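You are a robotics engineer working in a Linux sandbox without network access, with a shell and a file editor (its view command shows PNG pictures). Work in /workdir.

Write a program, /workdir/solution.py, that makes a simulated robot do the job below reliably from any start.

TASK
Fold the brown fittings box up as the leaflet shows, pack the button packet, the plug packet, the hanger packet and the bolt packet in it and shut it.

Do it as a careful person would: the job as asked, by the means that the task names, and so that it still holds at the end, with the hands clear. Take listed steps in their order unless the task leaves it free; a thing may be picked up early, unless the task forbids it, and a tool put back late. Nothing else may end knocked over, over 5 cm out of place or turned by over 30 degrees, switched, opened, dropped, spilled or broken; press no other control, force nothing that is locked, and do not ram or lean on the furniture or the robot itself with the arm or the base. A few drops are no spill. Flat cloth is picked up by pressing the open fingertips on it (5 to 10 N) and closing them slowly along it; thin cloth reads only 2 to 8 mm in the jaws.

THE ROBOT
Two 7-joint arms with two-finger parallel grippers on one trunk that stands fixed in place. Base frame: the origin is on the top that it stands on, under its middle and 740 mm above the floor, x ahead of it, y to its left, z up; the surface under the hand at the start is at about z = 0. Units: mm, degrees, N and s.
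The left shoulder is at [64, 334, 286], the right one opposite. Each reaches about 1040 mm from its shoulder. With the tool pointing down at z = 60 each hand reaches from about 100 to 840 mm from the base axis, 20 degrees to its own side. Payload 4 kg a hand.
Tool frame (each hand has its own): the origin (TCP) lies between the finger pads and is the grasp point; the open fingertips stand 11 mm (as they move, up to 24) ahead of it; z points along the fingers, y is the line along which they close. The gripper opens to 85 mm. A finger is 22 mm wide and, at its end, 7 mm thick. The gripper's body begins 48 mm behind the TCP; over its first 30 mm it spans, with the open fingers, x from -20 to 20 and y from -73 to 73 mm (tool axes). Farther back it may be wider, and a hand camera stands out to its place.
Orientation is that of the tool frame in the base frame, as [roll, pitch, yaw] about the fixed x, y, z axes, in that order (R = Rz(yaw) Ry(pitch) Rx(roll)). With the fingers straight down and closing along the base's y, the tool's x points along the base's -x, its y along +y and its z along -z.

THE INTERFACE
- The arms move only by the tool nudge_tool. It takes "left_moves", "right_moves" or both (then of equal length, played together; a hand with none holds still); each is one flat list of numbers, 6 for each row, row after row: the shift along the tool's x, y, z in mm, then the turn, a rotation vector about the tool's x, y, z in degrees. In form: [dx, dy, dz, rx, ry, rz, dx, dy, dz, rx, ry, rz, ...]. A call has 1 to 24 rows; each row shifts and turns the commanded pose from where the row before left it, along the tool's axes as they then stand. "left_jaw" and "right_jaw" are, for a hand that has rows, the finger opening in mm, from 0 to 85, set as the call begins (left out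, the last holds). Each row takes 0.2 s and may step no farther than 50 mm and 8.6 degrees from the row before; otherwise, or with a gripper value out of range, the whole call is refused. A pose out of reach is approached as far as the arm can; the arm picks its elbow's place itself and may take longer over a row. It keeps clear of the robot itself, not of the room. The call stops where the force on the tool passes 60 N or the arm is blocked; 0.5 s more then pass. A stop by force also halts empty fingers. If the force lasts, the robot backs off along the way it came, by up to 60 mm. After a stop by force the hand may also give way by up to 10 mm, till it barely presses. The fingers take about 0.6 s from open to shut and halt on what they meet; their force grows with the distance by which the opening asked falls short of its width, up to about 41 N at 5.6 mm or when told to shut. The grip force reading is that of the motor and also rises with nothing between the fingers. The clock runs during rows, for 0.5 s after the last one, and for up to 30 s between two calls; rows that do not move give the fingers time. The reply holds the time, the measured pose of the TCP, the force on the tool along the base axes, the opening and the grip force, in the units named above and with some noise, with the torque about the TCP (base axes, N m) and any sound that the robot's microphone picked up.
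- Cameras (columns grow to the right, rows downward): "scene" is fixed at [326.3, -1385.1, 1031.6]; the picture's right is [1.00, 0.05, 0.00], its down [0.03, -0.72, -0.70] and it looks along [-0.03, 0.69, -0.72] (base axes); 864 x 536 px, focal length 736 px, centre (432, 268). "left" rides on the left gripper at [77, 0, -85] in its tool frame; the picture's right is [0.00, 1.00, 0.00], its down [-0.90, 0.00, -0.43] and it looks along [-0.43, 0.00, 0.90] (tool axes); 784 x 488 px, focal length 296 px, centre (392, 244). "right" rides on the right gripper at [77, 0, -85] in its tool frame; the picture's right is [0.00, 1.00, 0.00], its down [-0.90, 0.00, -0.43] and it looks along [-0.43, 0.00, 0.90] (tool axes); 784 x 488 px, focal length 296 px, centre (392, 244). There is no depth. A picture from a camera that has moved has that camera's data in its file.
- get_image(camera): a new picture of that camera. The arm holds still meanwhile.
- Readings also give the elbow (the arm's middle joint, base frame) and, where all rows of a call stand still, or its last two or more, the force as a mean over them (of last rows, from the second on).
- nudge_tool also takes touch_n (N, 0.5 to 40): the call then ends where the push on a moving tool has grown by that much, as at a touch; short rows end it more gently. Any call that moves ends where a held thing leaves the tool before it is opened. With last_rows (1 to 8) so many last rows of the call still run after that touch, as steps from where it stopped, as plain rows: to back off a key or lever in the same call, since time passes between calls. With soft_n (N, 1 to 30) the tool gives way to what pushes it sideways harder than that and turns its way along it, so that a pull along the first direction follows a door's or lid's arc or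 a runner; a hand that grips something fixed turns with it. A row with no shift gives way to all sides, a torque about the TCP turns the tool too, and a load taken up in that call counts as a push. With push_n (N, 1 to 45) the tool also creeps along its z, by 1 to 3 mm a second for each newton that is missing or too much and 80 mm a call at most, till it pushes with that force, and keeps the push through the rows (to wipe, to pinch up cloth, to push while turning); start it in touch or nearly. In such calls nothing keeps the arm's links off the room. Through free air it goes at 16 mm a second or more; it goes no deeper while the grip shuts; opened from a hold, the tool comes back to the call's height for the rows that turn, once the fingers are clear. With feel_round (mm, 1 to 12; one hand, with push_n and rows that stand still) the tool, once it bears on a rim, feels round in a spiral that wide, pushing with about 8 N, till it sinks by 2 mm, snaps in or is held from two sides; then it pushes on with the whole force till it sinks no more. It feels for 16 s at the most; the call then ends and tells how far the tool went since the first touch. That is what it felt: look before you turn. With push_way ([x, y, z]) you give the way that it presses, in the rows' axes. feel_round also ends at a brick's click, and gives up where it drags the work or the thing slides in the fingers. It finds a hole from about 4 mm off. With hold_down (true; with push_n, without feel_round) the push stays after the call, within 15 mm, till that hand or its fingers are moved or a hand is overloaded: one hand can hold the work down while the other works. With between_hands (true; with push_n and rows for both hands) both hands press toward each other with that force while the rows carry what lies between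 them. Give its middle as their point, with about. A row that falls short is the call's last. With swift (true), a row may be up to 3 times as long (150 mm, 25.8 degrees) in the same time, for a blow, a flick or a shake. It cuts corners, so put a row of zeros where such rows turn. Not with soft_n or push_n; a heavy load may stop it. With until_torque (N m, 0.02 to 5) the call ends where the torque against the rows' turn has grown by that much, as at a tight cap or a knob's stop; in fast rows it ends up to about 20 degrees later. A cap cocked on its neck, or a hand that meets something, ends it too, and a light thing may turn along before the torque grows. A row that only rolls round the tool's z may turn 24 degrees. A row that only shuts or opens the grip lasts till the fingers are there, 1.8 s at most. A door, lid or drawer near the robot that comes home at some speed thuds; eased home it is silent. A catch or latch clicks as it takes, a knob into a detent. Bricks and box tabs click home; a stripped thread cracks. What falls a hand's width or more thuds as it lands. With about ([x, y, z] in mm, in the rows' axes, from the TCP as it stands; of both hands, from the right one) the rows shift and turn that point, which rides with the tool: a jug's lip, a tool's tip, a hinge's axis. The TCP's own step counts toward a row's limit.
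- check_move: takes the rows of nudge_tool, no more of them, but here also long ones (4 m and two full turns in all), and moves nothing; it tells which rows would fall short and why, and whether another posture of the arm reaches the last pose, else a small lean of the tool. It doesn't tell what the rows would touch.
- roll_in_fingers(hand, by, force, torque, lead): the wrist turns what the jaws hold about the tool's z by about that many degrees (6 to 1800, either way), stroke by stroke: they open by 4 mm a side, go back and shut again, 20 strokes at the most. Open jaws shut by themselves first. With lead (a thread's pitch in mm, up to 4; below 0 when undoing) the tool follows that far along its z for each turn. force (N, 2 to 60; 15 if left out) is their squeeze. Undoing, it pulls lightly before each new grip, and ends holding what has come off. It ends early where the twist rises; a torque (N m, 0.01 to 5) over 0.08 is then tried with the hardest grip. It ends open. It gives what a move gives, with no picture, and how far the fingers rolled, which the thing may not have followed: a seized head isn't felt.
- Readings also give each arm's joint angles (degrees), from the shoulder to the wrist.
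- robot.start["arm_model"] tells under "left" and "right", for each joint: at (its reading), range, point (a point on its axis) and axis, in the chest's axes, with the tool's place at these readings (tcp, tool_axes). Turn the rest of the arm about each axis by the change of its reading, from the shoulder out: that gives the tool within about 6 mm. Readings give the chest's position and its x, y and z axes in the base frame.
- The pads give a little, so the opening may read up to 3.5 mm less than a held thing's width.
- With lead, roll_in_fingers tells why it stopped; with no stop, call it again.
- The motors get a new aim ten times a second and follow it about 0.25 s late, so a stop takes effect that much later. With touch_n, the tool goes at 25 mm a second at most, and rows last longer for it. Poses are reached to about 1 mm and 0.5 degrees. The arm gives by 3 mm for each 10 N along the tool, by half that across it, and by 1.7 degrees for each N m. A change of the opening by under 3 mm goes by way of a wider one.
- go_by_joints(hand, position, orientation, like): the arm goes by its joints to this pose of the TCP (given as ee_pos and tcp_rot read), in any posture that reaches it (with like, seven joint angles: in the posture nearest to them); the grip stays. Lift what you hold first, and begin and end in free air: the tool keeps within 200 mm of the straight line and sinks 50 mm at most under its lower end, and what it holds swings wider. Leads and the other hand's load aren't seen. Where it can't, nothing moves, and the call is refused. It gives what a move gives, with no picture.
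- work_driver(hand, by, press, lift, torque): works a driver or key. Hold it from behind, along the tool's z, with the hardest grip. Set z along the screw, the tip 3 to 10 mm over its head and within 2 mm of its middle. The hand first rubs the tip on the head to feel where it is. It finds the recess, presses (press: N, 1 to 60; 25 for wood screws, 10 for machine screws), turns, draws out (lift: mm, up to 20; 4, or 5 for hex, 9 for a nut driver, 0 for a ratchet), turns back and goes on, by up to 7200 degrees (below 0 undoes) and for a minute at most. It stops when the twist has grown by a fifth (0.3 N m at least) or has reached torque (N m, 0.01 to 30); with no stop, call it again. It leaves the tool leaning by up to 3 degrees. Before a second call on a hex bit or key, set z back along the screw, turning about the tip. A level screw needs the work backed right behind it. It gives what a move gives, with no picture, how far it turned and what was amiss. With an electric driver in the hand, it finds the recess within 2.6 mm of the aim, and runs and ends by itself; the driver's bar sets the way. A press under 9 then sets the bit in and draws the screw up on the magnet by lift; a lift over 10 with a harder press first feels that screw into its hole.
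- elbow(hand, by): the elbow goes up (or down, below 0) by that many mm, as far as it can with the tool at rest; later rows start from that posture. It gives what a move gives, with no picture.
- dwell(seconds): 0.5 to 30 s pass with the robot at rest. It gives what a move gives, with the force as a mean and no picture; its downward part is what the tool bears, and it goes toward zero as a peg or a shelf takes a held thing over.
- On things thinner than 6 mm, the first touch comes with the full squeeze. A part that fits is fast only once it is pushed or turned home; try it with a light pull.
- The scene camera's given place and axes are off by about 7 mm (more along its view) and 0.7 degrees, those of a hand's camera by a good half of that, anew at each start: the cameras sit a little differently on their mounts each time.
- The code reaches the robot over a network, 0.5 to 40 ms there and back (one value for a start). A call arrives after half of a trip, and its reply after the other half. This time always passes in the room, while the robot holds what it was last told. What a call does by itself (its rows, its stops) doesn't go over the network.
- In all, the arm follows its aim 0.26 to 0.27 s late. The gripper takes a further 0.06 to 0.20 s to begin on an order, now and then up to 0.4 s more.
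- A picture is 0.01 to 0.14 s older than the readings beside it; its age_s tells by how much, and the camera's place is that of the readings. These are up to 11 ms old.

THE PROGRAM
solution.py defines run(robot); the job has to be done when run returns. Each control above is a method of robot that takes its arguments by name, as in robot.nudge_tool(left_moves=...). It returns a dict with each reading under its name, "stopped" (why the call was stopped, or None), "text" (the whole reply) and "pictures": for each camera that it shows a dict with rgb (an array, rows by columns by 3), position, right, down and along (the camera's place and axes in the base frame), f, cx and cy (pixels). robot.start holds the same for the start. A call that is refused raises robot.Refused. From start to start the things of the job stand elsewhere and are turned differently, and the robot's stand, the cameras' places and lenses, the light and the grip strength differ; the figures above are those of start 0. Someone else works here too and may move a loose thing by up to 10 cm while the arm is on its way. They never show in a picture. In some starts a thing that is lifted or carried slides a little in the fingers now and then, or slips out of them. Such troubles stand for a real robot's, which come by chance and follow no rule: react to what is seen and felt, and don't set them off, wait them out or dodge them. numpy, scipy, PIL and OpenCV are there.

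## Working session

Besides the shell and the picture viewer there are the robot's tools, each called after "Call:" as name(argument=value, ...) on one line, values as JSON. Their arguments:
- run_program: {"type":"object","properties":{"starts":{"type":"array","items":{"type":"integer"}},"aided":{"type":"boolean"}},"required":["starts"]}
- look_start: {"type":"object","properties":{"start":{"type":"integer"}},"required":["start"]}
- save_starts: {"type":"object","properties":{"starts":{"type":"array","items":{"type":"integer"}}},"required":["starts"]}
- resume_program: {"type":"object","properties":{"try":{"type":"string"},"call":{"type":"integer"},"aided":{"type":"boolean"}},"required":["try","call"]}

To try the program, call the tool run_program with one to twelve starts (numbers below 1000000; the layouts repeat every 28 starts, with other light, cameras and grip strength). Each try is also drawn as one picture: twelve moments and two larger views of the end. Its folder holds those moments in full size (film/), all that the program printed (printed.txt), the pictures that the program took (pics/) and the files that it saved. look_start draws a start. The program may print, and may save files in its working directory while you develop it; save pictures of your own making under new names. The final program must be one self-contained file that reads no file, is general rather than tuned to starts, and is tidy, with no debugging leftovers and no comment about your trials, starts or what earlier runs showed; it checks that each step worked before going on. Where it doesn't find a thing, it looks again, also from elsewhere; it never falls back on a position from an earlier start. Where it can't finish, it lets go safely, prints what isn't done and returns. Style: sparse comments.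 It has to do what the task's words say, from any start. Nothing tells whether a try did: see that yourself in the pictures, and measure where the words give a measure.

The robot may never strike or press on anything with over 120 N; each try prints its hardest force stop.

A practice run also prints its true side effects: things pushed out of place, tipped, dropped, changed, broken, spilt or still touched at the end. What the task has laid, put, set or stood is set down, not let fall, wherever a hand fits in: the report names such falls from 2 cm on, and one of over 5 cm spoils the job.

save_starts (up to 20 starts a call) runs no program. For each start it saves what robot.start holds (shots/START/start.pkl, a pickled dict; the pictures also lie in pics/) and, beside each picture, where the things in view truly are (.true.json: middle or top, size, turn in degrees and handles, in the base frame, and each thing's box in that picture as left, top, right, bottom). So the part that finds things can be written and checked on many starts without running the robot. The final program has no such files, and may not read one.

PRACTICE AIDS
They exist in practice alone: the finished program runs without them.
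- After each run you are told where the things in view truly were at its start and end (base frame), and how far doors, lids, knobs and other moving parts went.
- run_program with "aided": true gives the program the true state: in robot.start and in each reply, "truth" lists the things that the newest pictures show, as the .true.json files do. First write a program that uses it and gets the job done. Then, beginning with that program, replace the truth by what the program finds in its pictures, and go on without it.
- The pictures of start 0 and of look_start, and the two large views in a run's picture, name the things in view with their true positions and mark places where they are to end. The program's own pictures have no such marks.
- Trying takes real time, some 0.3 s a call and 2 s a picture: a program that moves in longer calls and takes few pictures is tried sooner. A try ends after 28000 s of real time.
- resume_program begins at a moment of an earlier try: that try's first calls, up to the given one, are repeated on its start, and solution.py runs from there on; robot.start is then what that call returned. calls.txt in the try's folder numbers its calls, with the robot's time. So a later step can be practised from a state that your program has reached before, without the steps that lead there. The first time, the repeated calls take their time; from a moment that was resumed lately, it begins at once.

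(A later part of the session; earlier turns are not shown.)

Call:
run_program(starts=[27,0], aided=true)

```text
start 27: the program ran to its end; ended at 1162 s after 602 calls; force stops 0; side effects: none; picture: runs/053_start27/film.png
truly, at the start (base frame, mm): brown fittings box middle [234.0, 205.0, 2.0], turned -170.0 degrees; button packet middle [348.0, 463.0, 10.0], turned 152.0 degrees; brown fittings box inside top [235.0, 203.0, 3.0], turned -170.0 degrees; plug packet middle [191.0, 644.0, 9.0], turned -29.0 degrees; hanger packet middle [385.0, 687.0, 9.0], turned -126.0 degrees; bolt packet middle [236.0, 515.0, 9.0], turned -16.0 degrees; brown fittings box left lid wing middle [372.0, 11.0, 2.0], turned to 0.0 degrees (shut 90.0, open 0.0); brown fittings box left back ear middle [364.0, 118.0, 2.0], turned to 0.0 degrees (shut 90.0, open 0.0); brown fittings box lid middle [270.0, -3.0, 2.0], turned to 0.0 degrees (shut 90.0, open 0.0); brown fittings box back wall middle [253.0, 98.0, 2.0], turned to -0.0 degrees (shut 90.0, open 0.0); brown fittings box left side middle [346.0, 224.0, 2.0], turned to -0.0 degrees (shut 90.0, open 0.0); brown fittings box lid flap middle [287.0, -100.0, 2.0], turned to 0.0 degrees (shut 90.0, open 0.0); brown fittings box right lid wing middle [170.0, -24.0, 2.0], turned to 0.0 degrees (shut 90.0, open 0.0); brown fittings box right back ear middle [141.0, 80.0, 2.0], turned to 0.0 degrees (shut 90.0, open 0.0); brown fittings box left front ear middle [328.0, 330.0, 2.0], turned to -0.0 degrees (shut 90.0, open 0.0); brown fittings box right side middle [123.0, 186.0, 2.0], turned to -0.0 degrees (shut 90.0, open 0.0)
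truly, at the end (base frame, mm): brown fittings box middle [237.0, -107.0, 2.0], turned -160.0 degrees; button packet middle [284.0, -128.0, 13.0], turned -160.0 degrees; brown fittings box inside top [237.0, -108.0, 3.0], turned -160.0 degrees; plug packet middle [209.0, -154.0, 12.0], turned -161.0 degrees; hanger packet middle [264.0, -71.0, 12.0], turned 19.0 degrees; bolt packet middle [191.0, -97.0, 12.0], turned 19.0 degrees; brown fittings box wall top middle [211.0, -33.0, 55.0], turned to 87.3 degrees (shut 90.0, open 0.0); brown fittings box front wall middle [210.0, -29.0, 28.0], turned to 89.5 degrees (shut 90.0, open 0.0); brown fittings box inner wall middle [212.0, -36.0, 29.0], turned to 91.9 degrees (shut 90.0, open 0.0); brown fittings box right front ear middle [156.0, -52.0, 28.0], turned to 89.6 degrees (shut 90.0, open 0.0); brown fittings box left side middle [319.0, -78.0, 28.0], turned to 89.1 degrees (shut 90.0, open 0.0); brown fittings box left back ear middle [319.0, -165.0, 28.0], turned to 81.5 degrees (shut 90.0, open 0.0); brown fittings box right back ear middle [210.0, -204.0, 28.0], turned to 81.5 degrees (shut 90.0, open 0.0); brown fittings box right side middle [155.0, -136.0, 28.0], turned to 89.1 degrees (shut 90.0, open 0.0); brown fittings box back wall middle [273.0, -209.0, 4.0], turned to 4.4 degrees (shut 90.0, open 0.0); brown fittings box left lid wing middle [375.0, -252.0, 72.0], turned to 89.9 degrees (shut 90.0, open 0.0)
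truly, parts that move: brown fittings box left lid wing turns from 90 (shut) to 0 (open) degrees: 0 at the start, 0 to 153.4 on the way, 89.9 at the end; brown fittings box left back ear turns from 90 (shut) to 0 (open) degrees: 0 at the start, -0.2 to 140.4 on the way, 81.5 at the end; brown fittings box lid turns from 90 (shut) to 0 (open) degrees: 0 at the start, -0.2 to 77.3 on the way, 77.3 at the end; brown fittings box back wall turns from 90 (shut) to 0 (open) degrees: -0 at the start, -0.2 to 4.6 on the way, 4.4 at the end; brown fittings box left side turns from 90 (shut) to 0 (open) degrees: -0 at the start, -0 to 134.1 on the way, 89.1 at the end; brown fittings box lid flap turns from 90 (shut) to 0 (open) degrees: 0 at the start, 0 to 114.3 on the way, 66 at the end; brown fittings box right lid wing turns from 90 (shut) to 0 (open) degrees: 0 at the start, 0 to 149.5 on the way, 87.4 at the end; brown fittings box right back ear turns from 90 (shut) to 0 (open) degrees: 0 at the start, 0 to 140.2 on the way, 81.5 at the end
Trying again: the panel is still seen where it was
Trying again: the panel is still seen where it was
Trying again: the panel is still seen where it was

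start 0: the program ran to its end; ended at 278 s after 138 calls; force stops 0; side effects: none; picture: runs/053_start0/film.png
truly, at the start (base frame, mm): brown fittings box middle [217.0, -437.0, 2.0], turned 53.0 degrees; button packet middle [585.0, -492.0, 10.0], turned 41.0 degrees; brown fittings box inside top [215.0, -436.0, 3.0], turned 53.0 degrees; plug packet middle [488.0, -420.0, 9.0], turned 123.0 degrees; hanger packet middle [540.0, -742.0, 9.0], turned 122.0 degrees; bolt packet middle [510.0, -569.0, 9.0], turned 84.0 degrees; box leaflet middle [493.0, -165.0, 133.0], turned -45.0 degrees; brown fittings box inner wall middle [351.0, -537.0, 2.0], turned to -0.0 degrees (shut 90.0, open 0.0); brown fittings box wall top middle [327.0, -519.0, 2.0], turned to -0.0 degrees (shut 90.0, open 0.0); brown fittings box front wall middle [303.0, -501.0, 2.0], turned to -0.0 degrees (shut 90.0, open 0.0); brown fittings box right front ear middle [370.0, -410.0, 2.0], turned to -0.0 degrees (shut 90.0, open 0.0); brown fittings box left front ear middle [235.0, -592.0, 2.0], turned to -0.0 degrees (shut 90.0, open 0.0); brown fittings box right side middle [284.0, -346.0, 2.0], turned to -0.0 degrees (shut 90.0, open 0.0); brown fittings box right back ear middle [198.0, -282.0, 2.0], turned to 0.0 degrees (shut 90.0, open 0.0); brown fittings box left side middle [149.0, -527.0, 2.0], turned to -0.0 degrees (shut 90.0, open 0.0)
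truly, at the end (base frame, mm): brown fittings box middle [217.0, -437.0, 2.0], turned 53.0 degrees; button packet middle [584.0, -492.0, 10.0], turned 42.0 degrees; brown fittings box inside top [215.0, -436.0, 3.0], turned 53.0 degrees; plug packet middle [220.0, 40.0, 9.0], turned 120.0 degrees; hanger packet middle [700.0, -441.0, 9.0], turned 60.0 degrees; bolt packet middle [639.0, -620.0, 9.0], turned 0.0 degrees; brown fittings box right front ear middle [370.0, -410.0, 2.0], turned to -0.0 degrees (shut 90.0, open 0.0); brown fittings box inner wall middle [351.0, -537.0, 2.0], turned to -0.0 degrees (shut 90.0, open 0.0); brown fittings box wall top middle [327.0, -519.0, 2.0], turned to -0.0 degrees (shut 90.0, open 0.0); brown fittings box front wall middle [303.0, -501.0, 2.0], turned to -0.0 degrees (shut 90.0, open 0.0); box leaflet middle [493.0, -165.0, 133.0], turned -45.0 degrees; brown fittings box right side middle [284.0, -346.0, 2.0], turned to -0.0 degrees (shut 90.0, open 0.0); brown fittings box left front ear middle [235.0, -592.0, 2.0], turned to -0.0 degrees (shut 90.0, open 0.0)
truly, parts that move: brown fittings box inner wall turns from 90 (shut) to 0 (open) degrees: -0 at the start, -0 to -0 on the way, -0 at the end; brown fittings box wall top turns from 90 (shut) to 0 (open) degrees: -0 at the start, -0 to -0 on the way, -0 at the end; brown fittings box front wall turns from 90 (shut) to 0 (open) degrees: -0 at the start, -0 to -0 on the way, -0 at the end; brown fittings box right front ear turns from 90 (shut) to 0 (open) degrees: -0 at the start, -0 to -0 on the way, -0 at the end; brown fittings box left front ear turns from 90 (shut) to 0 (open) degrees: -0 at the start, -0 to -0 on the way, -0 at the end; brown fittings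 box right side turns from 90 (shut) to 0 (open) degrees: -0 at the start, -0 to -0 on the way, -0 at the end; brown fittings box right back ear turns from 90 (shut) to 0 (open) degrees: 0 at the start, 0 to 0 on the way, 0 at the end; brown fittings box left side turns from 90 (shut) to 0 (open) degrees: -0 at the start, -0 to -0 on the way, -0 at the end
Trying again: something was in the right hand's way
Trying again: the right arm found no way
Trying again: the right arm found no way
```

```bash
cd /workdir && cut -c1-190 runs/053_start27/log.txt
```

```text
start
room 0.31 [112 193 90] 1.29 [-116 297 85]
find_box (([234 204 -170] 0.25 0.90)) doubt 0.25 share 0.90 pic9 ERR [0.4 0.5 -0.2]
packet button (1.54 [347 462 153] (66 40 20))
packet plug (1.71 [191 644 150] (64 42 18))
packet hanger (1.44 [385 687 54] (70 40 18))
packet bolt (1.29 [235 515 164] (62 36 18))
packet bolt (1.02 [238 515 164] (62 36 18))
park bolt left 20.6 [240 760 0.0] 40.8
  picked bolt | tip -1 -0 5 e -1 -0 0 F -0 -1 0 w 36.3 box [-84 298 26]
  put bolt | tip -0 1 5 e 0 0 0 F 1 -1 -0 w 36.3 box [-6.0 -555 -170]
== (None [254 204 190]) call 33 t 126.6 cpu 45
  drag | tip -27 2 2 e 3 -3 -0 F 4 -1 9 w 0.0 box [-22 1.2 -0.8]
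dragged right 0 [20 0.0 0.0] [254 204 -170]
find_box (([250 206 -171] 0.49 0.92) ([250 206 -171] 0.49 0.92)) doubt 0.49 share 0.92 pic12 ERR [0.8 0.6 -0.1]
== (side -1) call 44 t 143.0 cpu 47
check_box [-0.1 0.3 -0.0] doubt 0.50 share 0.93 pic14 ERR [0.9 0.3 -0.1]
  hold | tip 20 47 5 e 0 0 0 F 9 12 39 w 0.0 box [-0.9 -0.3 0.1]
check_box [1.9 1.5 -0.1] doubt 0.53 share 0.81 pic17 ERR [0.1 1.0 -0.2]
  pry -0.16 8 | tip -118 -25 2 e -6 0 1 F -9 -3 0 w 41.6 box [-0.0 -1.0 0.2]
  pry -0.16 9.8 | tip -118 -25 2 e -8 -0 1 F -11 -1 0 w 41.6 box [-0.0 -1.0 0.2]
  lifted | tip -100 -25 41 e -6 -0 2 F -9 -2 4 w 41.2 ls=48 box [-0.0 -1.0 0.2]
  bent | tip -40 -25 31 e 0 0 1 F -3 -0 2 w 40.4 ls=134 box [-0.2 -2.0 0.5]
== (left [334 84 180]) call 72 t 193.0 cpu 47
check_box [0.2 1.2 0.2] doubt 0.59 share 0.85 pic21 ERR [-0.1 0.8 -0.3]
  pinch | tip -86 0 32 e 0 0 0 F 0 -1 0 w 2.8 ls=90 box [0.1 -0.8 0.3]
  carried [334 84 -180] [33 37 -1.7 107 1.4 36 55] | tip -88 0 32 e -1 0 0 F 1 -3 5 w 2.8 box [-1.3 -1.6 -0.4]
== (side 1) call 84 t 213.3 cpu 47
check_box [0.9 -0.3 -0.2] doubt 0.51 share 0.85 pic23 ERR [0.4 0.8 -0.3]
  hold | tip -20 -48 5 e 0 0 0 F 5 -5 40 w 0.4 ls=78 box [-0.4 -0.8 0.3]
check_box [-0.7 -0.3 0.1] doubt 0.52 share 0.84 pic26 ERR [1.1 1.2 -0.2]
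  pry -0.26 8 | tip 117 25 2 e 5 -0 0 F 9 -1 2 w 41.8 box [-1.1 -1.2 0.2]
  pry -0.26 10.1 | tip 117 25 1 e 7 -0 0 F 12 0 2 w 41.7 box [-1.1 -1.2 0.2]
  lifted | tip 98 27 40 e 5 2 1 F 9 2 4 w 41.7 rs=47 box [-2.1 -0.2 0.5]
  bent | tip 40 25 33 e 1 -0 3 F 3 -1 3 w 40.2 rs=128 box [-2.1 -0.2 0.5]
== (ear 1 -1) call 112 t 260.3 cpu 48
check_box [2.3 0.1 0.7] doubt 0.68 share 0.80 pic30 ERR [-0.1 0.1 0.2]
  hold | tip -20 15 5 e 0 0 0 F 4 -8 40 w 0.4 rs=74 box [-0.9 -0.1 -0.2]
check_box [0.2 -0.9 0.0] doubt 0.64 share 0.79 pic33 ERR [0.7 0.9 0.2]
  ear | tip 58 -57 37 e -1 -0 1 F -0 2 -0 w 0.1 rfe=138 rs=72 box [-0.7 0.1 -0.2]
  side | tip 100 -50 36 e 1 0 1 F 0 1 -1 w 0.1 rfe=81 rs=88 box [-0.7 0.1 -0.2]
== (ear -1 -1) call 138 t 306.4 cpu 48
check_box [-0.2 -0.9 -0.2] doubt 0.52 share 0.90 pic37 ERR [0.9 0.8 0.1]
  hold | tip 20 14 2 e 0 0 0 F 7 8 41 w 0.1 rs=74 box [-0.9 -0.8 -0.1]
check_box [1.4 0.6 -0.0] doubt 0.52 share 0.73 pic40 ERR [-0.5 0.2 0.1]
  ear | tip -61 -56 37 e -1 0 0 F -0 0 -0 w 0.4 lfe=142 ls=70 box [-0.5 -1.2 -0.1]
  side | tip -100 -50 34 e -1 0 -1 F -2 -1 -0 w 0.4 lfe=83 ls=89 box [-0.5 -1.2 -0.1]
== (ear 1 1) call 166 t 357.9 cpu 49
check_box [-0.1 0.7 0.1] doubt 0.59 share 0.79 pic44 ERR [0.6 0.6 0.2]
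  hold | tip -21 -15 2 e 0 0 0 F 4 14 41 w 0.1 ls=78 box [-0.6 -0.6 -0.2]
check_box [0.6 2.4 0.1] doubt 0.56 share 0.79 pic47 ERR [0.0 -0.8 0.3]
  ear | tip 60 56 36 e -1 -0 0 F -1 0 0 w 0.4 rbe=140 rs=68 box [-1.0 -0.2 0.0]
  side | tip 99 49 35 e -0 -1 -0 F -0 1 1 w 0.4 rbe=82 rs=89 box [-1.0 -1.2 0.0]
== (ear -1 1) call 194 t 416.8 cpu 50
check_box [0.1 -0.0 -0.1] doubt 0.53 share 0.85 pic51 ERR [0.9 1.2 -0.1]
  hold | tip 20 -15 2 e 0 0 0 F 6 -5 40 w 0.4 rs=75 box [-0.9 -1.2 0.1]
check_box [-0.1 -0.1 0.1] doubt 0.49 share 0.85 pic54 ERR [1.0 1.4 -0.0]
  ear | tip -60 56 36 e 0 -0 -0 F -0 1 -1 w 0.1 lbe=140 ls=72 box [-1.0 -1.4 0.0]
  side | tip -100 49 36 e -1 -1 0 F -2 -0 -0 w 0.1 lbe=82 ls=91 box [-1.0 -1.4 0.0]
== front call 220 t 472.0 cpu 51
check_box [0.3 0.1 0.1] doubt 0.55 share 0.86 pic58 ERR [0.7 1.2 0.0]
  hold | tip 0 -45 2 e 0 0 0 F 8 14 40 w 0.1 ls=79 box [-0.7 -1.2 -0.0]
check_box [1.3 1.1 -0.1] doubt 0.57 share 0.75 pic61 ERR [0.4 0.1 -0.1]
  pry -0.71 8 | tip -93 -170 2 e -8 -1 2 F -9 -1 -0 w 0.4 box [-0.4 -1.1 0.6]
  pry -0.71 9.7 | tip -92 -171 2 e -9 -1 3 F -11 -0 0 w 0.4 box [-0.4 -1.1 0.6]
  lifted | tip -91 -133 73 e -8 -2 1 F -11 -1 0 w 0.4 fw=57 wt=3 box [-0.5 -2.1 1.7]
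== inner call 245 t 522.1 cpu 51
check_box [0.4 2.3 1.3] doubt 0.96 share 0.65 pic63 ERR [0.1 0.8 -0.4]
  pinch | tip 87 38 31 e 1 0 0 F 0 1 4 w 2.7 fw=18 rs=89 wt=1 box [-0.1 0.2 -0.4]
check_box [-0.1 0.5 -0.1] doubt 0.98 share 0.79 pic66 ERR [0.2 -0.7 0.3]
  up | tip -1 -107 78 e -1 -1 -0 F -0 -2 -0 w 0.0 fw=75 iw=5 lfe=86 ls=77 rfe=89 wt=6 box [-0.2 0.7 -0.3]
  over | tip -1 -51 55 e -1 -2 3 F -0 -3 10 w 0.0 fw=91 iw=9 lfe=105 ls=90 rfe=102 wt=87 box [-0.1 4.7 -1.4]
  free | tip -0 -197 88 e -0 -1 0 F 0 1 0 w 0.0 fw=51 iw=2 lfe=83 ls=79 rfe=87 wt=48 box [0.8 0.7 -0.3]
  in | tip -1 -59 56 e -1 1 -0 F -1 -1 1 w 55.7 fw=90 iw=4 lfe=103 rfe=90 wt=60 box [0.8 0.7 -0.3]
  roll 48 42 | tip -0 -62 53 e -0 0 1 F 1 -1 3 w 48.4 iw=6 ls=83 wt=70 box [0.8 -0.3 0.0]
  roll 44 42 | tip -1 -63 48 e -1 -1 0 F -2 -1 3 w 44.3 lfe=101 ls=87 wt=80 box [0.8 0.7 -0.3]
  roll 44 42 | tip -0 -62 45 e -0 -0 1 F -0 -1 5 w 44.3 iw=10 ls=90 wt=87 box [0.8 0.7 -0.3]
  roll 40 40 | tip 0 -63 41 e 0 0 2 F 0 1 5 w 40.4 iw=12 lfe=97 ls=92 wt=96 box [0.8 -0.3 0.0]
  roll 37 24 | tip -0 -64 26 e -0 1 3 F -0 -1 3 w 37.9 iw=36 lfe=90 ls=90 box [0.8 -0.3 0.0]
  roll 33 8 | tip -0 -68 8 e -0 -1 1 F -1 1 2 w 33.7 iw=55 box [0.8 -0.3 0.5]
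  roll 25 7 | tip -0 -71 8 e -0 0 1 F -1 1 4 w 28.0 iw=63 box [1.8 -0.4 0.5]
  roll 17 7 | tip -0 -74 9 e 0 1 2 F -1 1 2 w 20.5 iw=92 wt=76 box [0.8 -1.3 0.8]
  roll 12 7 | tip -0 -77 10 e -0 0 2 F -0 1 6 w 14.2 iw=106 ls=88 wt=69 box [0.8 -0.3 0.5]
  roll 0 7 | tip -0 -78 9 e -0 -0 2 F -1 -0 6 w 9.3 iw=109 wt=71 box [0.8 -0.3 0.5]
HEARD click, click
  click 2 | tip 1 -77 56 e 0 0 0 F -0 -1 2 w 0.0 iw=92 wt=87 box [0.8 0.7 0.5]
== (wing 1) call 292 t 608.6 cpu 52
check_box [-1.3 -1.3 0.2] doubt 0.56 share 0.77 pic70 ERR [0.5 0.6 -0.3]
  hold | tip -24 164 5 e 0 0 0 F 6 5 42 w 0.0 box [-0.5 -0.6 0.3]
check_box [0.6 -0.1 -0.1] doubt 0.47 share 0.75 pic73 ERR [-0.1 0.7 -0.4]
  pry -0.16 8 | tip 105 226 2 e 6 1 0 F 9 1 2 w 41.7 box [0.1 -0.7 0.4]
  pry -0.16 9.9 | tip 104 226 2 e 7 1 0 F 12 -1 2 w 42.4 box [0.1 -0.7 0.4]
  lifted | tip 90 226 35 e 6 1 2 F 8 -1 1 w 41.2 rlw=47 box [0.1 -0.7 0.4]
  bent | tip 33 226 20 e -0 1 3 F 2 -1 3 w 39.9 rlw=150 box [-0.9 -1.7 0.4]
== (left [234 -96 200]) call 320 t 655.9 cpu 52
check_box [-0.5 0.5 0.0] doubt 0.67 share 0.71 pic77 ERR [1.4 1.1 -0.4]
  pinch | tip 86 0 31 e -0 0 -1 F 1 -0 -0 w 2.8 box [-0.4 -0.2 0.4]
  carried [234 -96 -160] [83 40 7.0 102 -6.7 39 -2.3] | tip 87 -1 31 e 1 -1 -0 F -1 -2 -1 w 2.8 rlw=88 box [0.1 -1.7 0.3]
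== (wing -1) call 331 t 672.1 cpu 53
check_box [-2.2 0.6 0.2] doubt 0.71 share 0.90 pic79 ERR [1.8 0.4 -0.1]
  hold | tip 26 168 5 e 0 0 0 F 2 -15 39 w 0.0 box [-1.4 3.7 0.1]
check_box [1.8 -4.3 -0.0] doubt 0.58 share 0.87 pic82 ERR [1.1 1.0 -0.1]
  pry 0.04 8 | tip -107 225 2 e -7 -0 1 F -8 1 1 w 41.3 box [-1.7 0.3 0.1]
  pry 0.04 10.3 | tip -106 226 3 e -9 1 1 F -10 3 1 w 41.8 llw=2 box [-1.7 0.3 -0.1]
  pry 0.04 11.7 | tip -106 226 3 e -10 1 1 F -12 4 1 w 41.8 box [-1.4 1.2 -0.6]
  lifted | tip -90 226 35 e -7 1 2 F -8 2 4 w 41.1 llw=49 box [-2.3 1.5 -0.6]
  bent | tip -34 225 17 e -1 0 0 F -1 1 5 w 40.1 llw=153 box [-2.3 1.5 -0.6]
== flap call 361 t 725.1 cpu 53
check_box [2.3 -0.6 -0.5] doubt 0.73 share 0.89 pic86 ERR [0.8 0.8 0.2]
  hold | tip -1 159 5 e 0 0 0 F -2 -15 37 w 0.0 llw=90 box [-0.4 3.3 -0.2]
check_box [0.8 -4.3 -0.1] doubt 0.65 share 0.90 pic89 ERR [0.7 -0.0 0.1]
  pry 0.04 8 | tip -0 311 2 e -1 6 0 F 5 7 2 w 41.2 box [-0.7 0.0 -0.1]
  pry 0.04 10.9 | tip -0 311 1 e -1 8 -0 F 6 12 0 w 42.0 box [-0.7 0.0 -0.1]
  lifted | tip -1 295 35 e -1 6 1 F 4 8 6 w 41.7 lf=49 box [-0.7 0.0 -0.1]
  bent | tip -1 255 33 e -1 2 1 F 1 2 2 w 40.6 lf=114 box [-0.7 0.0 -0.1]
== pack call 389 t 785.9 cpu 54
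packet plug (1.31 [191 644 152] (64 42 18))
  picked plug | tip 1 -0 4 e 1 -0 -1 F 0 -1 -0 w 41.1 lf=66 box [-397 635 48]
check_box [-0.4 -0.5 -0.1] doubt 0.82 share 0.82 pic94 ERR [1.2 0.4 -0.0]
  put plug | tip 0 0 4 e 0 0 0 F 1 0 0 w 41.1 box [41 35 -180]
packet hanger (1.34 [386 688 54] (70 40 18))
  picked hanger | tip -0 0 5 e -0 0 1 F 1 1 -1 w 40.0 rbe=79 box [-728 -345 145]
check_box [0.2 -0.4 0.1] doubt 0.84 share 0.89 pic97 ERR [1.2 0.9 0.1]
  put hanger | tip 1 -1 6 e 0 0 0 F -0 1 0 w 40.0 box [38 24 -0.1]
packet bolt (0.93 [244 761 0.0] (62 36 18))
  picked bolt | tip 0 0 7 e 0 0 2 F -1 -1 0 w 36.1 box [-7.4 -864 -160]
check_box [0.4 1.4 0.3] doubt 0.77 share 0.82 pic100 ERR [0.7 0.7 -0.2]
  put bolt | tip -0 -0 7 e 0 0 0 F 0 -0 0 w 36.1 box [-42 24 0.2]
packet button (1.41 [348 462 153] (66 40 20))
  picked button | tip 0 -0 5 e 0 -0 0 F -0 -0 0 w 39.3 box [-158 553 47]
check_box [-0.5 0.0 -0.1] doubt 0.78 share 0.89 pic103 ERR [1.2 0.5 -0.3]
  put button | tip -0 0 5 e 0 0 0 F -0 0 0 w 39.3 box [38 -35 0.3]
packet button (1.98 [282 -124 21] (66 40 20))
packet plug (2.35 [208 -148 15] (64 42 18))
packet hanger (2.80 [261 -66 21] (70 40 18))
packet bolt (1.53 [189 -93 20] (62 36 18))
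== back call 458 t 937.5 cpu 56
check_box [0.7 1.2 -0.0] doubt 0.70 share 0.88 pic107 ERR [0.1 -0.4 -0.3]
  hold | tip -1 -79 56 e 0 0 0 F -1 -2 15 w 0.4 box [-0.1 0.4 0.3]
check_box [-0.5 -0.4 0.1] doubt 0.63 share 0.82 pic110 ERR [0.6 -0.2 -0.3]
  pinch | tip -82 225 26 e 0 0 -1 F -0 0 0 w 2.9 box [-0.6 0.2 -0.2]
  back | tip -82 135 128 e -1 2 -1 F -0 4 -2 w 2.9 l=40 box [0.3 -0.1 0.3] tilt4
== lid call 481 t 970.6 cpu 56
check_box [0.1 -1.4 -0.0] doubt 0.78 share 0.89 pic112 ERR [-0.3 0.5 0.2]
  hold | tip -0 -80 56 e 0 0 0 F -1 -3 14 w 0.4 bw=5 rbe=82 box [0.6 0.4 0.3]
check_box [-0.8 -0.7 -0.0] doubt 0.70 share 0.78 pic115 ERR [0.4 -0.0 -0.3]
  raise | tip 1 207 145 e 0 -1 2 F -0 1 -1 w 0.0 box [-0.4 0.0 0.3]
  raise | tip 1 95 187 e 0 -1 -0 F 0 0 1 w 0.0 l=74 box [-0.4 0.0 0.3]
  raise | tip 2 2 142 e 1 -2 0 F 0 0 -1 w 0.0 box [-0.4 0.0 0.3]
  25 | tip 3 15 91 e 1 -1 0 F -0 0 -0 w 0.0 box [-0.4 0.0 0.3]
  tuck | tip -1 -84 80 e -0 -0 -1 F -1 -1 -0 w 0.4 box [0.6 0.4 0.3]
  10 | tip 2 14 73 e 1 -2 0 F -0 0 -1 w 0.0 box [-0.4 0.0 0.3]
  0 | tip 1 14 63 e 0 -2 0 F -0 0 -2 w 0.0 box [-0.4 0.0 0.3]
  front | tip 2 -15 61 e 1 -1 0 F -0 -0 0 w 0.0 box [-0.4 0.0 0.3]
FAILED the panel is still seen where it was call 518 t 1026.2 cpu 57 fold < follow < finish
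find_box (([236 -105 -161] 0.70 0.84) ([290 -339 0.0] 8.0 0.07)) doubt 0.70 share 0.84 pic120 ERR [0.4 -0.1 -0.3]
== lid call 524 t 1026.2 cpu 59
check_box [0.7 -0.2 0.0] doubt 0.79 share 0.88 pic125 ERR [-0.2 0.3 -0.2]
  hold | tip -0 -80 56 e 0 0 0 F -0 -2 13 w 0.4 l=32 box [0.2 -0.3 0.2]
check_box [-0.6 -0.4 -0.1] doubt 0.71 share 0.76 pic128 ERR [1.1 -0.7 -0.3]
  raise | tip 1 207 145 e -0 -1 1 F -0 1 0 w 0.0 l=52 box [-1.1 0.7 0.3]
  raise | tip 2 96 188 e 1 0 1 F 1 1 1 w 0.0 l=76 box [-1.1 0.7 0.3]
  raise | tip 1 4 141 e 0 -0 -0 F 1 0 -0 w 0.0 box [-1.1 0.7 0.3]
  25 | tip 2 15 90 e 0 -1 -0 F 0 0 -0 w 0.0 box [-1.1 0.7 0.3]
  tuck | tip -1 -85 81 e -1 -1 -0 F -1 1 -1 w 0.4 box [-0.4 0.9 0.2]
  10 | tip 1 15 73 e 0 -0 -0 F -0 0 -0 w 0.0 box [-1.1 0.7 0.3]
  0 | tip 1 16 63 e 0 -0 0 F 0 0 0 w 0.0 box [-1.1 0.7 0.3]
  front | tip 1 -14 61 e -0 0 0 F 1 -1 -1 w 0.0 box [-1.1 0.7 0.3]
FAILED the panel is still seen where it was call 560 t 1094.0 cpu 59 fold < follow < finish
find_box (([236 -106 -161] 0.70 0.83) ([236 -106 -161] 0.70 0.83)) doubt 0.70 share 0.83 pic133 ERR [1.0 -0.6 -0.3]
== lid call 566 t 1094.0 cpu 61
check_box [0.7 0.0 0.0] doubt 0.78 share 0.88 pic138 ERR [0.3 -0.3 -0.3]
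  hold | tip 0 -79 56 e 0 0 0 F 0 -4 15 w 0.4 box [-0.3 0.3 0.3]
check_box [-0.6 -0.6 -0.1] doubt 0.70 share 0.77 pic141 ERR [1.2 0.1 -0.3]
  raise | tip 1 209 143 e 0 1 -0 F -0 1 0 w 0.0 l=52 box [-1.2 -0.1 0.3]
  raise | tip 1 95 187 e -0 0 0 F -1 1 0 w 0.0 l=77 box [-0.8 0.9 0.3]
  raise | tip 2 4 142 e 1 0 0 F 0 -0 1 w 0.0 box [-0.8 0.9 0.3]
  25 | tip 2 17 91 e 1 1 -0 F -0 1 1 w 0.0 box [-0.8 0.9 0.3]
  tuck | tip -0 -83 81 e -0 0 -0 F 1 -1 -1 w 0.4 box [-0.0 1.3 0.3]
  10 | tip 2 16 73 e 1 1 -0 F -0 0 1 w 0.0 box [-0.8 0.9 0.3]
  0 | tip 2 17 62 e 1 1 -1 F 1 1 0 w 0.0 box [-0.8 0.9 0.3]
  front | tip 1 -13 62 e 0 1 1 F -0 1 0 w 0.0 box [-0.8 0.9 0.3]
FAILED the panel is still seen where it was call 602 t 1161.7 cpu 62 fold < follow < finish
END t 1161.7 cpu 62
```

```bash
cd /workdir && cut -c1-190 runs/053_start0/log.txt
```

```text
start
room 0.31 [336 -227 -45] 3.0 [492 -166 -45]
find_box (([216 -437 54] 0.29 0.60)) doubt 0.29 share 0.60 pic9 ERR [-0.4 0.8 0.5]
packet button (1.68 [587 -490 42] (66 40 20))
packet plug (1.61 [488 -419 124] (64 42 18))
packet hanger (1.84 [542 -741 123] (70 40 18))
packet bolt (1.20 [511 -567 84] (62 36 18))
packet bolt (0.97 [510 -569 84] (62 36 18))
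park bolt right 22.0 [640 -620 0.0] 47.8
  picked bolt | tip 0 1 5 e 0 1 -1 F 0 1 -1 w 36.1 box [101 305 -31]
  put bolt | tip -0 -0 5 e 0 0 0 F -1 -0 -1 w 36.1 box [-423 183 53]
packet hanger (0.90 [541 -741 122] (70 40 18))
park hanger right 22.0 [700 -440 60] 38.7
FAILED something was in the right hand's way call 38 t 104.4 cpu 28 lower < shift_packet < park < clear_way
find_box (([216 -437 53] 0.54 0.63) ([216 -437 53] 0.54 0.63)) doubt 0.54 share 0.63 pic14 ERR [-0.8 0.7 0.3]
packet button (27.8 [614 -498 98] (66 40 20))
packet button (1.49 [585 -493 42] (66 40 20))
packet plug (1.86 [488 -419 123] (64 42 18))
packet hanger (1.35 [491 -735 130] (70 40 18))
packet bolt (1.02 [640 -618 0.0] (62 36 18))
packet hanger (0.95 [490 -735 132] (70 40 18))
park hanger right 22.0 [700 -440 60] 39.2
  picked hanger | tip 1 0 4 e 1 -0 -0 F 1 -0 0 w 39.9 box [404 3.6 -79]
  put hanger | tip 0 -0 5 e 0 0 0 F -1 1 1 w 39.9 box [-239 420 -6.9]
packet plug (0.97 [488 -420 123] (64 42 18))
park plug right 22.0 [220 40 120] 44.6
  picked plug | tip -0 1 5 e -0 1 0 F 1 -2 -1 w 40.3 box [133 237 -70]
  put plug | tip -0 0 5 e 0 0 0 F 0 -0 0 w 40.3 box [-412 241 -67]
packet button (1.17 [585 -492 42] (66 40 20))
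park button right 22.0 [300 140 180] 43.1
  picked button | tip -0 0 4 e -0 0 -0 F 1 0 -0 w 39.2 box [-236 287 11]
REFUSED go_by_joints it found no way there; nothing moved
refused right 2
REFUSED go_by_joints it found no way there; nothing moved
refused right 2
REFUSED go_by_joints it found no way there; nothing moved
refused right 3
REFUSED go_by_joints it found no way there; nothing moved
refused right 2
REFUSED go_by_joints it found no way there; nothing moved
refused right 3
  put button | tip -1 -0 4 e 0 0 0 F 1 0 1 w 39.2 box [-236 287 11]
FAILED the right arm found no way call 100 t 234.5 cpu 34 travel < travel < shift_packet < park
find_box (([217 -438 53] 0.57 0.64) ([217 -438 53] 0.57 0.64)) doubt 0.57 share 0.64 pic25 ERR [-0.7 -0.1 0.3]
packet button (1.31 [584 -492 42] (66 40 20))
packet plug (2.17 [219 40 120] (64 42 18))
packet hanger (2.31 [702 -438 60] (70 40 18))
packet bolt (1.21 [640 -621 1.5] (62 36 18))
packet button (1.13 [584 -492 42] (66 40 20))
park button right 22.0 [300 140 180] 43.9
  picked button | tip 0 -0 5 e 0 -0 0 F 1 -2 1 w 39.2 box [-236 286 11]
REFUSED go_by_joints it found no way there; nothing moved
refused right 2
REFUSED go_by_joints it found no way there; nothing moved
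refused right 2
REFUSED go_by_joints it found no way there; nothing moved
refused right 3
REFUSED go_by_joints it found no way there; nothing moved
refused right 2
REFUSED go_by_joints it found no way there; nothing moved
refused right 3
  put button | tip -0 -0 5 e 0 0 0 F 1 -2 1 w 39.2 box [-236 286 11]
FAILED the right arm found no way call 128 t 278.1 cpu 39 travel < travel < shift_packet < park
END t 278.1 cpu 39
```

```bash
cd /workdir && sed -n '470,482p' runs/053_start27/calls.txt | cut -c1-420; grep -n "def back" -A22 dev/h2.py | cut -c1-220 | head -60
```

```text
470 954.9 s get_image
471 954.9 s get_image
472 955.0 s get_image
473 955.8 s nudge_tool
474 959.2 s nudge_tool
475 960.4 s nudge_tool
476 961.3 s nudge_tool
477 966.0 s nudge_tool
478 968.0 s nudge_tool
479 969.0 s nudge_tool
480 969.9 s nudge_tool
481 970.6 s nudge_tool
482 971.5 s go_by_joints
```

View /workdir/runs/053_start27/film.png

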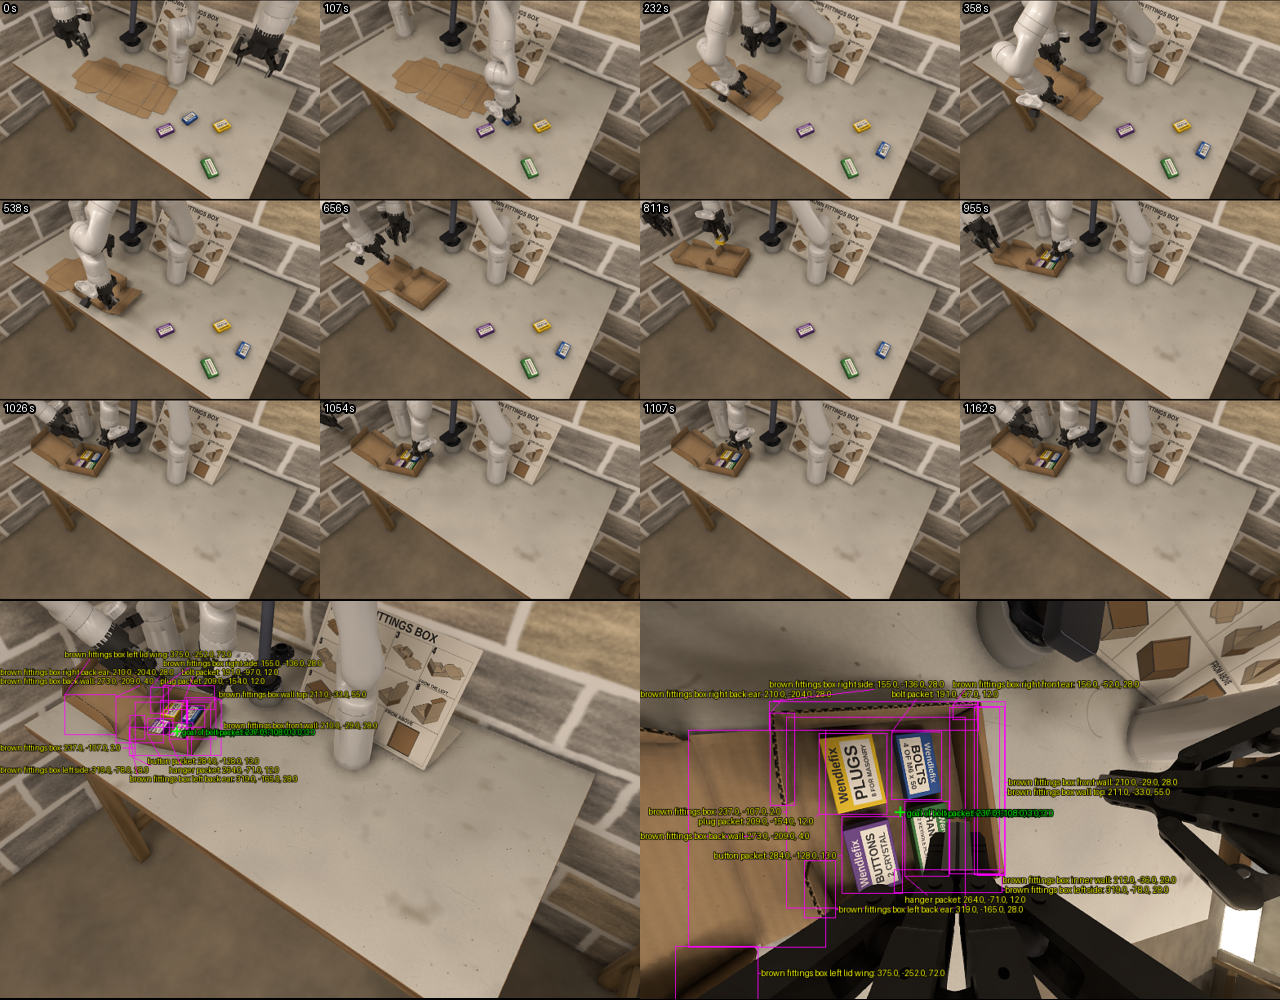

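```bash
cd /workdir && ls -t dev | head -40; grep -ln "225" dev/*.py; ls runs | tail -12; ls runs/053_start27 | head -30
```

```text
off2.py
tail.py
feas.py
plan.py
ed.py
room27.pkl
room23.pkl
room22.pkl
room20.pkl
room16.pkl
room12.pkl
room10.pkl
room9.pkl
room3.pkl
room2.pkl
room1.pkl
room0.pkl
x.py
cal27.pkl
cal23.pkl
cal22.pkl
cal20.pkl
cal16.pkl
cal12.pkl
cal10.pkl
cal9.pkl
cal3.pkl
cal2.pkl
cal1.pkl
cal0.pkl
t1.py
mont.py
top.py
h2.py
h1.py
lib0.py
t_front.py
t2.py
off.py
051_start12
051_start16
051_start2
051_start20
051_start22
051_start23
051_start27
051_start3
051_start9
052_start22
053_start0
053_start27
calls.txt
film
film.png
fits.pkl
log.txt
pics
printed.txt
solution.py
state112.pkl
state138.pkl
state166.pkl
state194.pkl
state220.pkl
state245.pkl
state292.pkl
state320.pkl
state33.pkl
state331.pkl
state361.pkl
state389.pkl
state44.pkl
state458.pkl
state481.pkl
state524.pkl
state566.pkl
state72.pkl
state84.pkl
```

```bash
cd /workdir && grep -n "^def " dev/h2.py dev/h3.py 2>/dev/null | cut -c1-150; for r in 047 048 049; do echo $r; cut -c1-170 runs/${r}_*/log.txt | grep -i -E "bw|back" | head -12; done
```

```text
dev/h2.py:1:def tipz(w): return 11+np.sqrt(57.5**2-(w/2-5.7)**2)-44
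dev/h2.py:28:def ear(s,h,sx,sy,end=112,lean=18,dirn=20,dwell=0,k=.2):
dev/h2.py:41:def front(t,h,pre=115):
dev/h2.py:55:def front2(t,h):
dev/h2.py:66:def front3(t,h,yo=-83.7):
dev/h2.py:78:def pinch_side(t,h,sx,y=30,ang=90,skew=0):
dev/h2.py:82:def front4(t,h,yo=-83.7):
dev/h2.py:95:def front5(t,h,c=4):
dev/h2.py:112:def edgelift(t,h,sx=1,c=7,y=-170,top=55,R=None):
dev/h2.py:121:def topover(t,h,end=105,r=27):
dev/h2.py:130:def carry(t,h,d):
047
rel tip -80 142 131 e 0 1 0 F 0 -0 -0 w 29.7 bw=12 fw=90 iw=92 lbe=87 lfe=90 llw=94 ls=90 l=-3 rs=89 wt=87 box 298 184 2 -179 0
('l', 55) tip -1 -9 125 e -1 0 0 F 0 0 2 w 0.2 bw=90 lbe=90 llw=94 ls=90 l=43 lf=102 rbe=90 rlw=99 rs=89 wt=87 box 298 213 2 -179 0
('l', 65) tip 0 -19 108 e 0 -0 1 F -1 1 2 w 0.2 bw=90 iw=92 lbe=90 llw=94 l=53 lf=102 rbe=90 rlw=99 rs=89 wt=87 box 298 218 2 -179 0
('l', 70) tip -0 -23 97 e -0 0 -0 F -0 1 1 w 0.2 bw=90 iw=92 lbe=90 llw=94 l=60 lf=102 rbe=90 rlw=99 rs=89 wt=87 box 299 219 2 -179 0
('l', 75) tip -0 -25 88 e -0 1 1 F -0 -0 1 w 0.2 bw=90 iw=92 llw=94 ls=90 l=66 lf=102 rbe=90 rlw=99 rs=89 wt=87 box 299 220 2 -179 0
('l', 80) tip 0 -28 77 e 0 1 -0 F 0 0 1 w 0.2 bw=90 fw=90 iw=92 llw=94 ls=90 l=74 lf=102 rlw=99 rs=89 wt=87 box 299 220 2 -179 0
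('l', 85) tip 0 -28 65 e 0 2 -1 F 0 0 0 w 0.2 bw=90 iw=92 llw=94 ls=90 l=82 lf=102 rbe=90 rlw=99 rs=89 wt=87 box 299 220 2 -179 0
('l', 88) tip -0 -29 59 e -0 1 -1 F 1 -1 1 w 0.2 bw=90 fw=90 iw=92 llw=94 ls=90 l=87 lf=102 rlw=99 rs=89 wt=87 box 299 220 2 -179 0
('l', 91) tip -0 -30 54 e -0 1 -0 F -0 -1 3 w 0.2 bw=90 fw=90 iw=92 llw=94 ls=90 l=91 lf=102 rlw=99 rs=89 wt=87 box 299 220 2 -179 0
free tip -2 -29 160 e 0 0 0 F -0 0 1 w 0.2 bw=75 fw=90 iw=92 lfe=90 llw=94 l=56 lf=102 rlw=99 rs=89 wt=87 box 299 221 2 -179 0
free tip -1 -29 160 e 0 -0 -0 F -1 1 -0 w 0.2 bw=75 fw=90 iw=92 lfe=90 llw=94 l=56 lf=102 rlw=99 rs=89 wt=87 box 299 222 2 -179 0
048
049
lifted tip -82 140 130 e 0 4 4 F -2 6 6 w 3.2 bw=49 fw=90 iw=92 lbe=87 llw=90 ls=90 l=10 lf=66 rs=89 wt=87 box 298 185 2 -179 0
rel tip -81 140 131 e 0 4 4 F 0 0 1 w 30.4 bw=11 fw=90 iw=92 lbe=87 llw=90 ls=90 l=-3 rbe=88 rs=89 wt=87 box 298 185 2 -180 0
20 tip -0 261 63 e -0 -1 1 F 1 2 1 w 0.2 bw=25 fw=90 iw=92 llw=90 ls=90 l=3 lf=81 rlw=86 rs=89 wt=87 box 298 185 2 -180 0
88 tip 1 96 182 e 1 0 -1 F 0 1 -1 w 0.2 bw=81 fw=90 iw=92 llw=90 ls=90 l=10 lf=66 rlw=86 rs=89 wt=87 box 298 185 2 -180 0
('l', 15) tip -0 58 170 e -0 -0 0 F -0 1 0 w 0.2 bw=90 fw=90 iw=92 llw=90 ls=90 l=14 lf=65 rlw=86 rs=89 wt=87 box 298 185 2 -180 0
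('l', 30) tip 1 29 159 e 1 -0 0 F 0 2 -0 w 0.2 bw=90 fw=90 iw=92 llw=90 ls=90 l=29 lf=65 rlw=86 rs=89 wt=87 box 298 185 2 -180 0
('l', 45) tip 0 5 141 e 1 0 0 F 0 1 1 w 0.2 bw=90 fw=90 iw=92 llw=90 ls=90 l=43 lf=65 rlw=86 rs=89 wt=87 box 298 185 2 -180 0
bw=90 fw=90 iw=92 llw=90 ls=90 l=43 lf=65 rlw=86 rs=89 wt=87 box 298 185 2 -180 0
```

```bash
cd /workdir && grep -n "lifted" -B14 -A4 runs/049_*/solution.py | tail -32 | cut -c1-260; cut -c1-200 runs/047_*/log.txt | head -14;  cut -c1-200 runs/046_*/log.txt | head -14
```

```text
114-    def lift(s,h,R,H,out,L,half,n,rise):
115-        H=V(*H); out=V(*out); at=lambda d,z:H+out*(d+half)+V(0,0,z)
116-        s.jump(h,at(L+7,130),R); s.mv(h,at(L+7,8),jaw=0); s.mv(h,at(L+7,-5),step=2,touch_n=2); z0=s.tip(h)[2]
117-        s.mv(h,at(L-6,z0),step=1.5,touch_n=6); s.rep(h,'edge'); L1=(s.tip(h)-H)@out-half
118-        way=list(R.T@s.B.d(*-out))
119-        s.mv(h,at(L1-n/5,z0),hold=4,push_n=n,push_way=way); s.rep(h,'press')
120-        p0=s.B.loc(s.g.cmd[h][0]+R[:,2]*24)
121:        s.mv(h,*[p0+V(0,0,z)-out*(L-np.sqrt(L*L-z*z)) for z in np.linspace(0,rise,12)[1:]],push_n=n,push_way=way); s.rep(h,'lifted')
122-        s.mv(h,at(L+7,rise*.6),at(L+9,rise*.4),step=5); s.g.cmd[h]=(s.g.pose(h)[0],s.g.cmd[h][1]); s.rep(h,'rel')
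123-        return at
124-    def fold(s,h,R,H,out,L,end,half=11,n=15,dwell=15,r=None):
125-        at=s.lift(h,R,H,out,L,half,n,L*.55); r=r or L*.7
--
274-def carry(t,h,d):
275-    g=t.g; p,R=g.cmd[h]; g.go(h,p+t.B.d(*d),step=20); g.look('scene'); t.B=truebox(g.seen); t.rep(h,'carried')
276-def run(robot):
277-    t=T(robot); g=t.g; B=t.B; h='left'; r='right'
278-    t.up(h,130); R=t.F((0,.53,-1),(0,-1,0))
279-    t.jump(r,(0,330,150),t.F((0,0,-1),(0,1,0)))
280-    t.jump(h,(0,150,130),R); t.hold(h,0,185,R,40)
281-    g.look('scene'); t.B=B=truebox(g.seen); print(B.c,B.R[:,0]*100)
282-    Pad(t,r,(81.7,245,0),(1,0,0),cam=(0,1,0)).fold(45,156,32,c=11,dwell=6)
283-    t.up(h,130); R=t.F((0,.3,-1),(0,-1,0)); t.mv(h,(0,-86,130),R=R); t.hold(h,0,-82,R,15,z=57,top=90)
284-    g.look('scene'); print(angles(g.seen))
285-    p=Pad(t,r,(-81.7,225,0),(-1,0,0),cam=(0,1,0))
286-    g.play({r:[g.cmd[r]]},{r:30}); p.jump(p.O(0,110,0,0)); p.mv(p.O(0,26,0,0)); g.play({r:[g.cmd[r]]},{r:0}); t.rep(r,'pinch')
287-    P0,R0=g.cmd[r]; H=B.p(0,81.5,1.5); ax=B.d(1,0,0)
288:    p.mv(*[(H+rot(ax,a)@(P0-H),rot(ax,a*.55)@R0) for a in range(5,56,5)],hold=5); t.rep(r,'lifted')
289-    g.play({r:[g.cmd[r]]},{r:30}); t.rep(r,'rel'); t.up(r,190)
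290-    q=Pad(t,r,(0,0,0),(0,1,0)); g.play({r:[g.cmd[r]]},{r:0})
291-    Q=lambda y,z,a=20:q.O(y+6.5*cs(a),z-6.5*sn(a),0,a)
292-    q.jump(Q(335,170)); q.mv(Q(335,14,30),Q(280,14,30)); t.rep(r,'under')
rel tip -80 142 131 e 0 1 0 F 0 -0 -0 w 29.7 bw=12 fw=90 iw=92 lbe=87 lfe=90 llw=94 ls=90 l=-3 rs=89 wt=87 box 298 184 2 -179 0
jump right [ 16.1   5.   -0.2 130.4 -29.1  43.2   5.9]
under tip 0 285 12 e 0 -1 1 F -0 1 -1 w 0.2 fw=90 iw=92 lfe=90 llw=94 ls=90 l=-3 lf=102 rlw=99 rs=89 wt=87 box 298 184 2 -179 0
20 tip 0 261 62 e 0 -1 0 F -1 1 0 w 0.2 fw=90 iw=92 lfe=90 llw=94 ls=90 l=2 lf=102 rlw=99 rs=89 wt=87 box 298 184 2 -179 0
35 tip 0 240 105 e 0 -0 0 F -1 1 0 w 0.2 fw=90 iw=92 lfe=90 llw=94 ls=90 l=5 lf=102 rlw=99 rs=89 wt=87 box 298 184 2 -179 0
50 tip -0 208 140 e -0 0 0 F 0 0 -0 w 0.2 fw=90 iw=92 lfe=90 llw=94 ls=90 l=8 lf=102 rlw=99 rs=89 wt=87 box 298 184 2 -179 0
65 tip -2 166 166 e -2 -1 0 F -0 0 -0 w 0.2 fw=90 iw=92 lfe=90 llw=94 ls=90 l=10 lf=102 rlw=99 rs=89 wt=87 box 298 184 3 -179 1
80 tip -1 120 180 e -1 -1 -0 F -0 1 -1 w 0.2 fw=90 iw=92 lfe=90 llw=94 ls=90 l=10 lf=102 rlw=99 rs=89 wt=87 box 298 184 3 -179 1
88 tip -2 95 182 e -2 -0 -1 F 1 1 0 w 0.2 fw=90 iw=92 lfe=90 llw=94 ls=90 l=10 lf=102 rlw=99 rs=89 wt=87 box 298 184 2 -179 1
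('l', 5) tip -2 78 173 e -2 -0 -0 F -0 1 1 w 0.2 fw=90 iw=92 lfe=90 llw=94 ls=90 l=9 lf=102 rlw=99 rs=89 wt=87 box 298 184 2 -179 0
('l', 15) tip -1 58 170 e -1 -0 0 F -1 1 0 w 0.2 fw=90 iw=92 lfe=90 llw=94 ls=90 l=14 lf=102 rlw=99 rs=89 wt=87 box 298 184 2 -179 0
('l', 30) tip -1 29 159 e -1 -1 0 F 0 1 1 w 0.2 fw=90 iw=92 lfe=90 llw=94 ls=90 l=28 lf=102 rlw=99 rs=89 wt=87 box 298 184 2 -179 0
('l', 45) tip -0 5 140 e -0 1 -0 F -0 1 2 w 0.2 fw=90 iw=92 lfe=90 llw=94 ls=90 l=43 lf=102 rlw=99 rs=89 wt=87 box 298 184 2 -179 0
('l', 55) tip -1 -9 125 e -1 0 0 F 0 0 2 w 0.2 bw=90 lbe=90 llw=94 ls=90 l=43 lf=102 rbe=90 rlw=99 rs=89 wt=87 box 298 213 2 -179 0
hold tip 2 -82 55 e 0 0 0 F 0 -1 12 w 0.2 fw=90 iw=92 lbe=87 lfe=90 ls=90 lf=102 rbe=88 rlw=99 rs=89 wt=87 box 298 183 2 -179 0
jump right [  44.2   26.3   -0.4  108.2    5.5   42.2 -137.7]
pinch tip -80 225 25 e -0 -0 -2 F -0 1 1 w 2.7 fw=90 iw=92 lfe=90 llw=95 ls=90 lf=102 rs=89 wt=87 box 298 183 2 -179 0
  NOTE right hand out of reach, approached as far as the arm can : row 12 (row 12: the arm would meet the other arm; short by 11.0 mm and 2.0 degrees)
```

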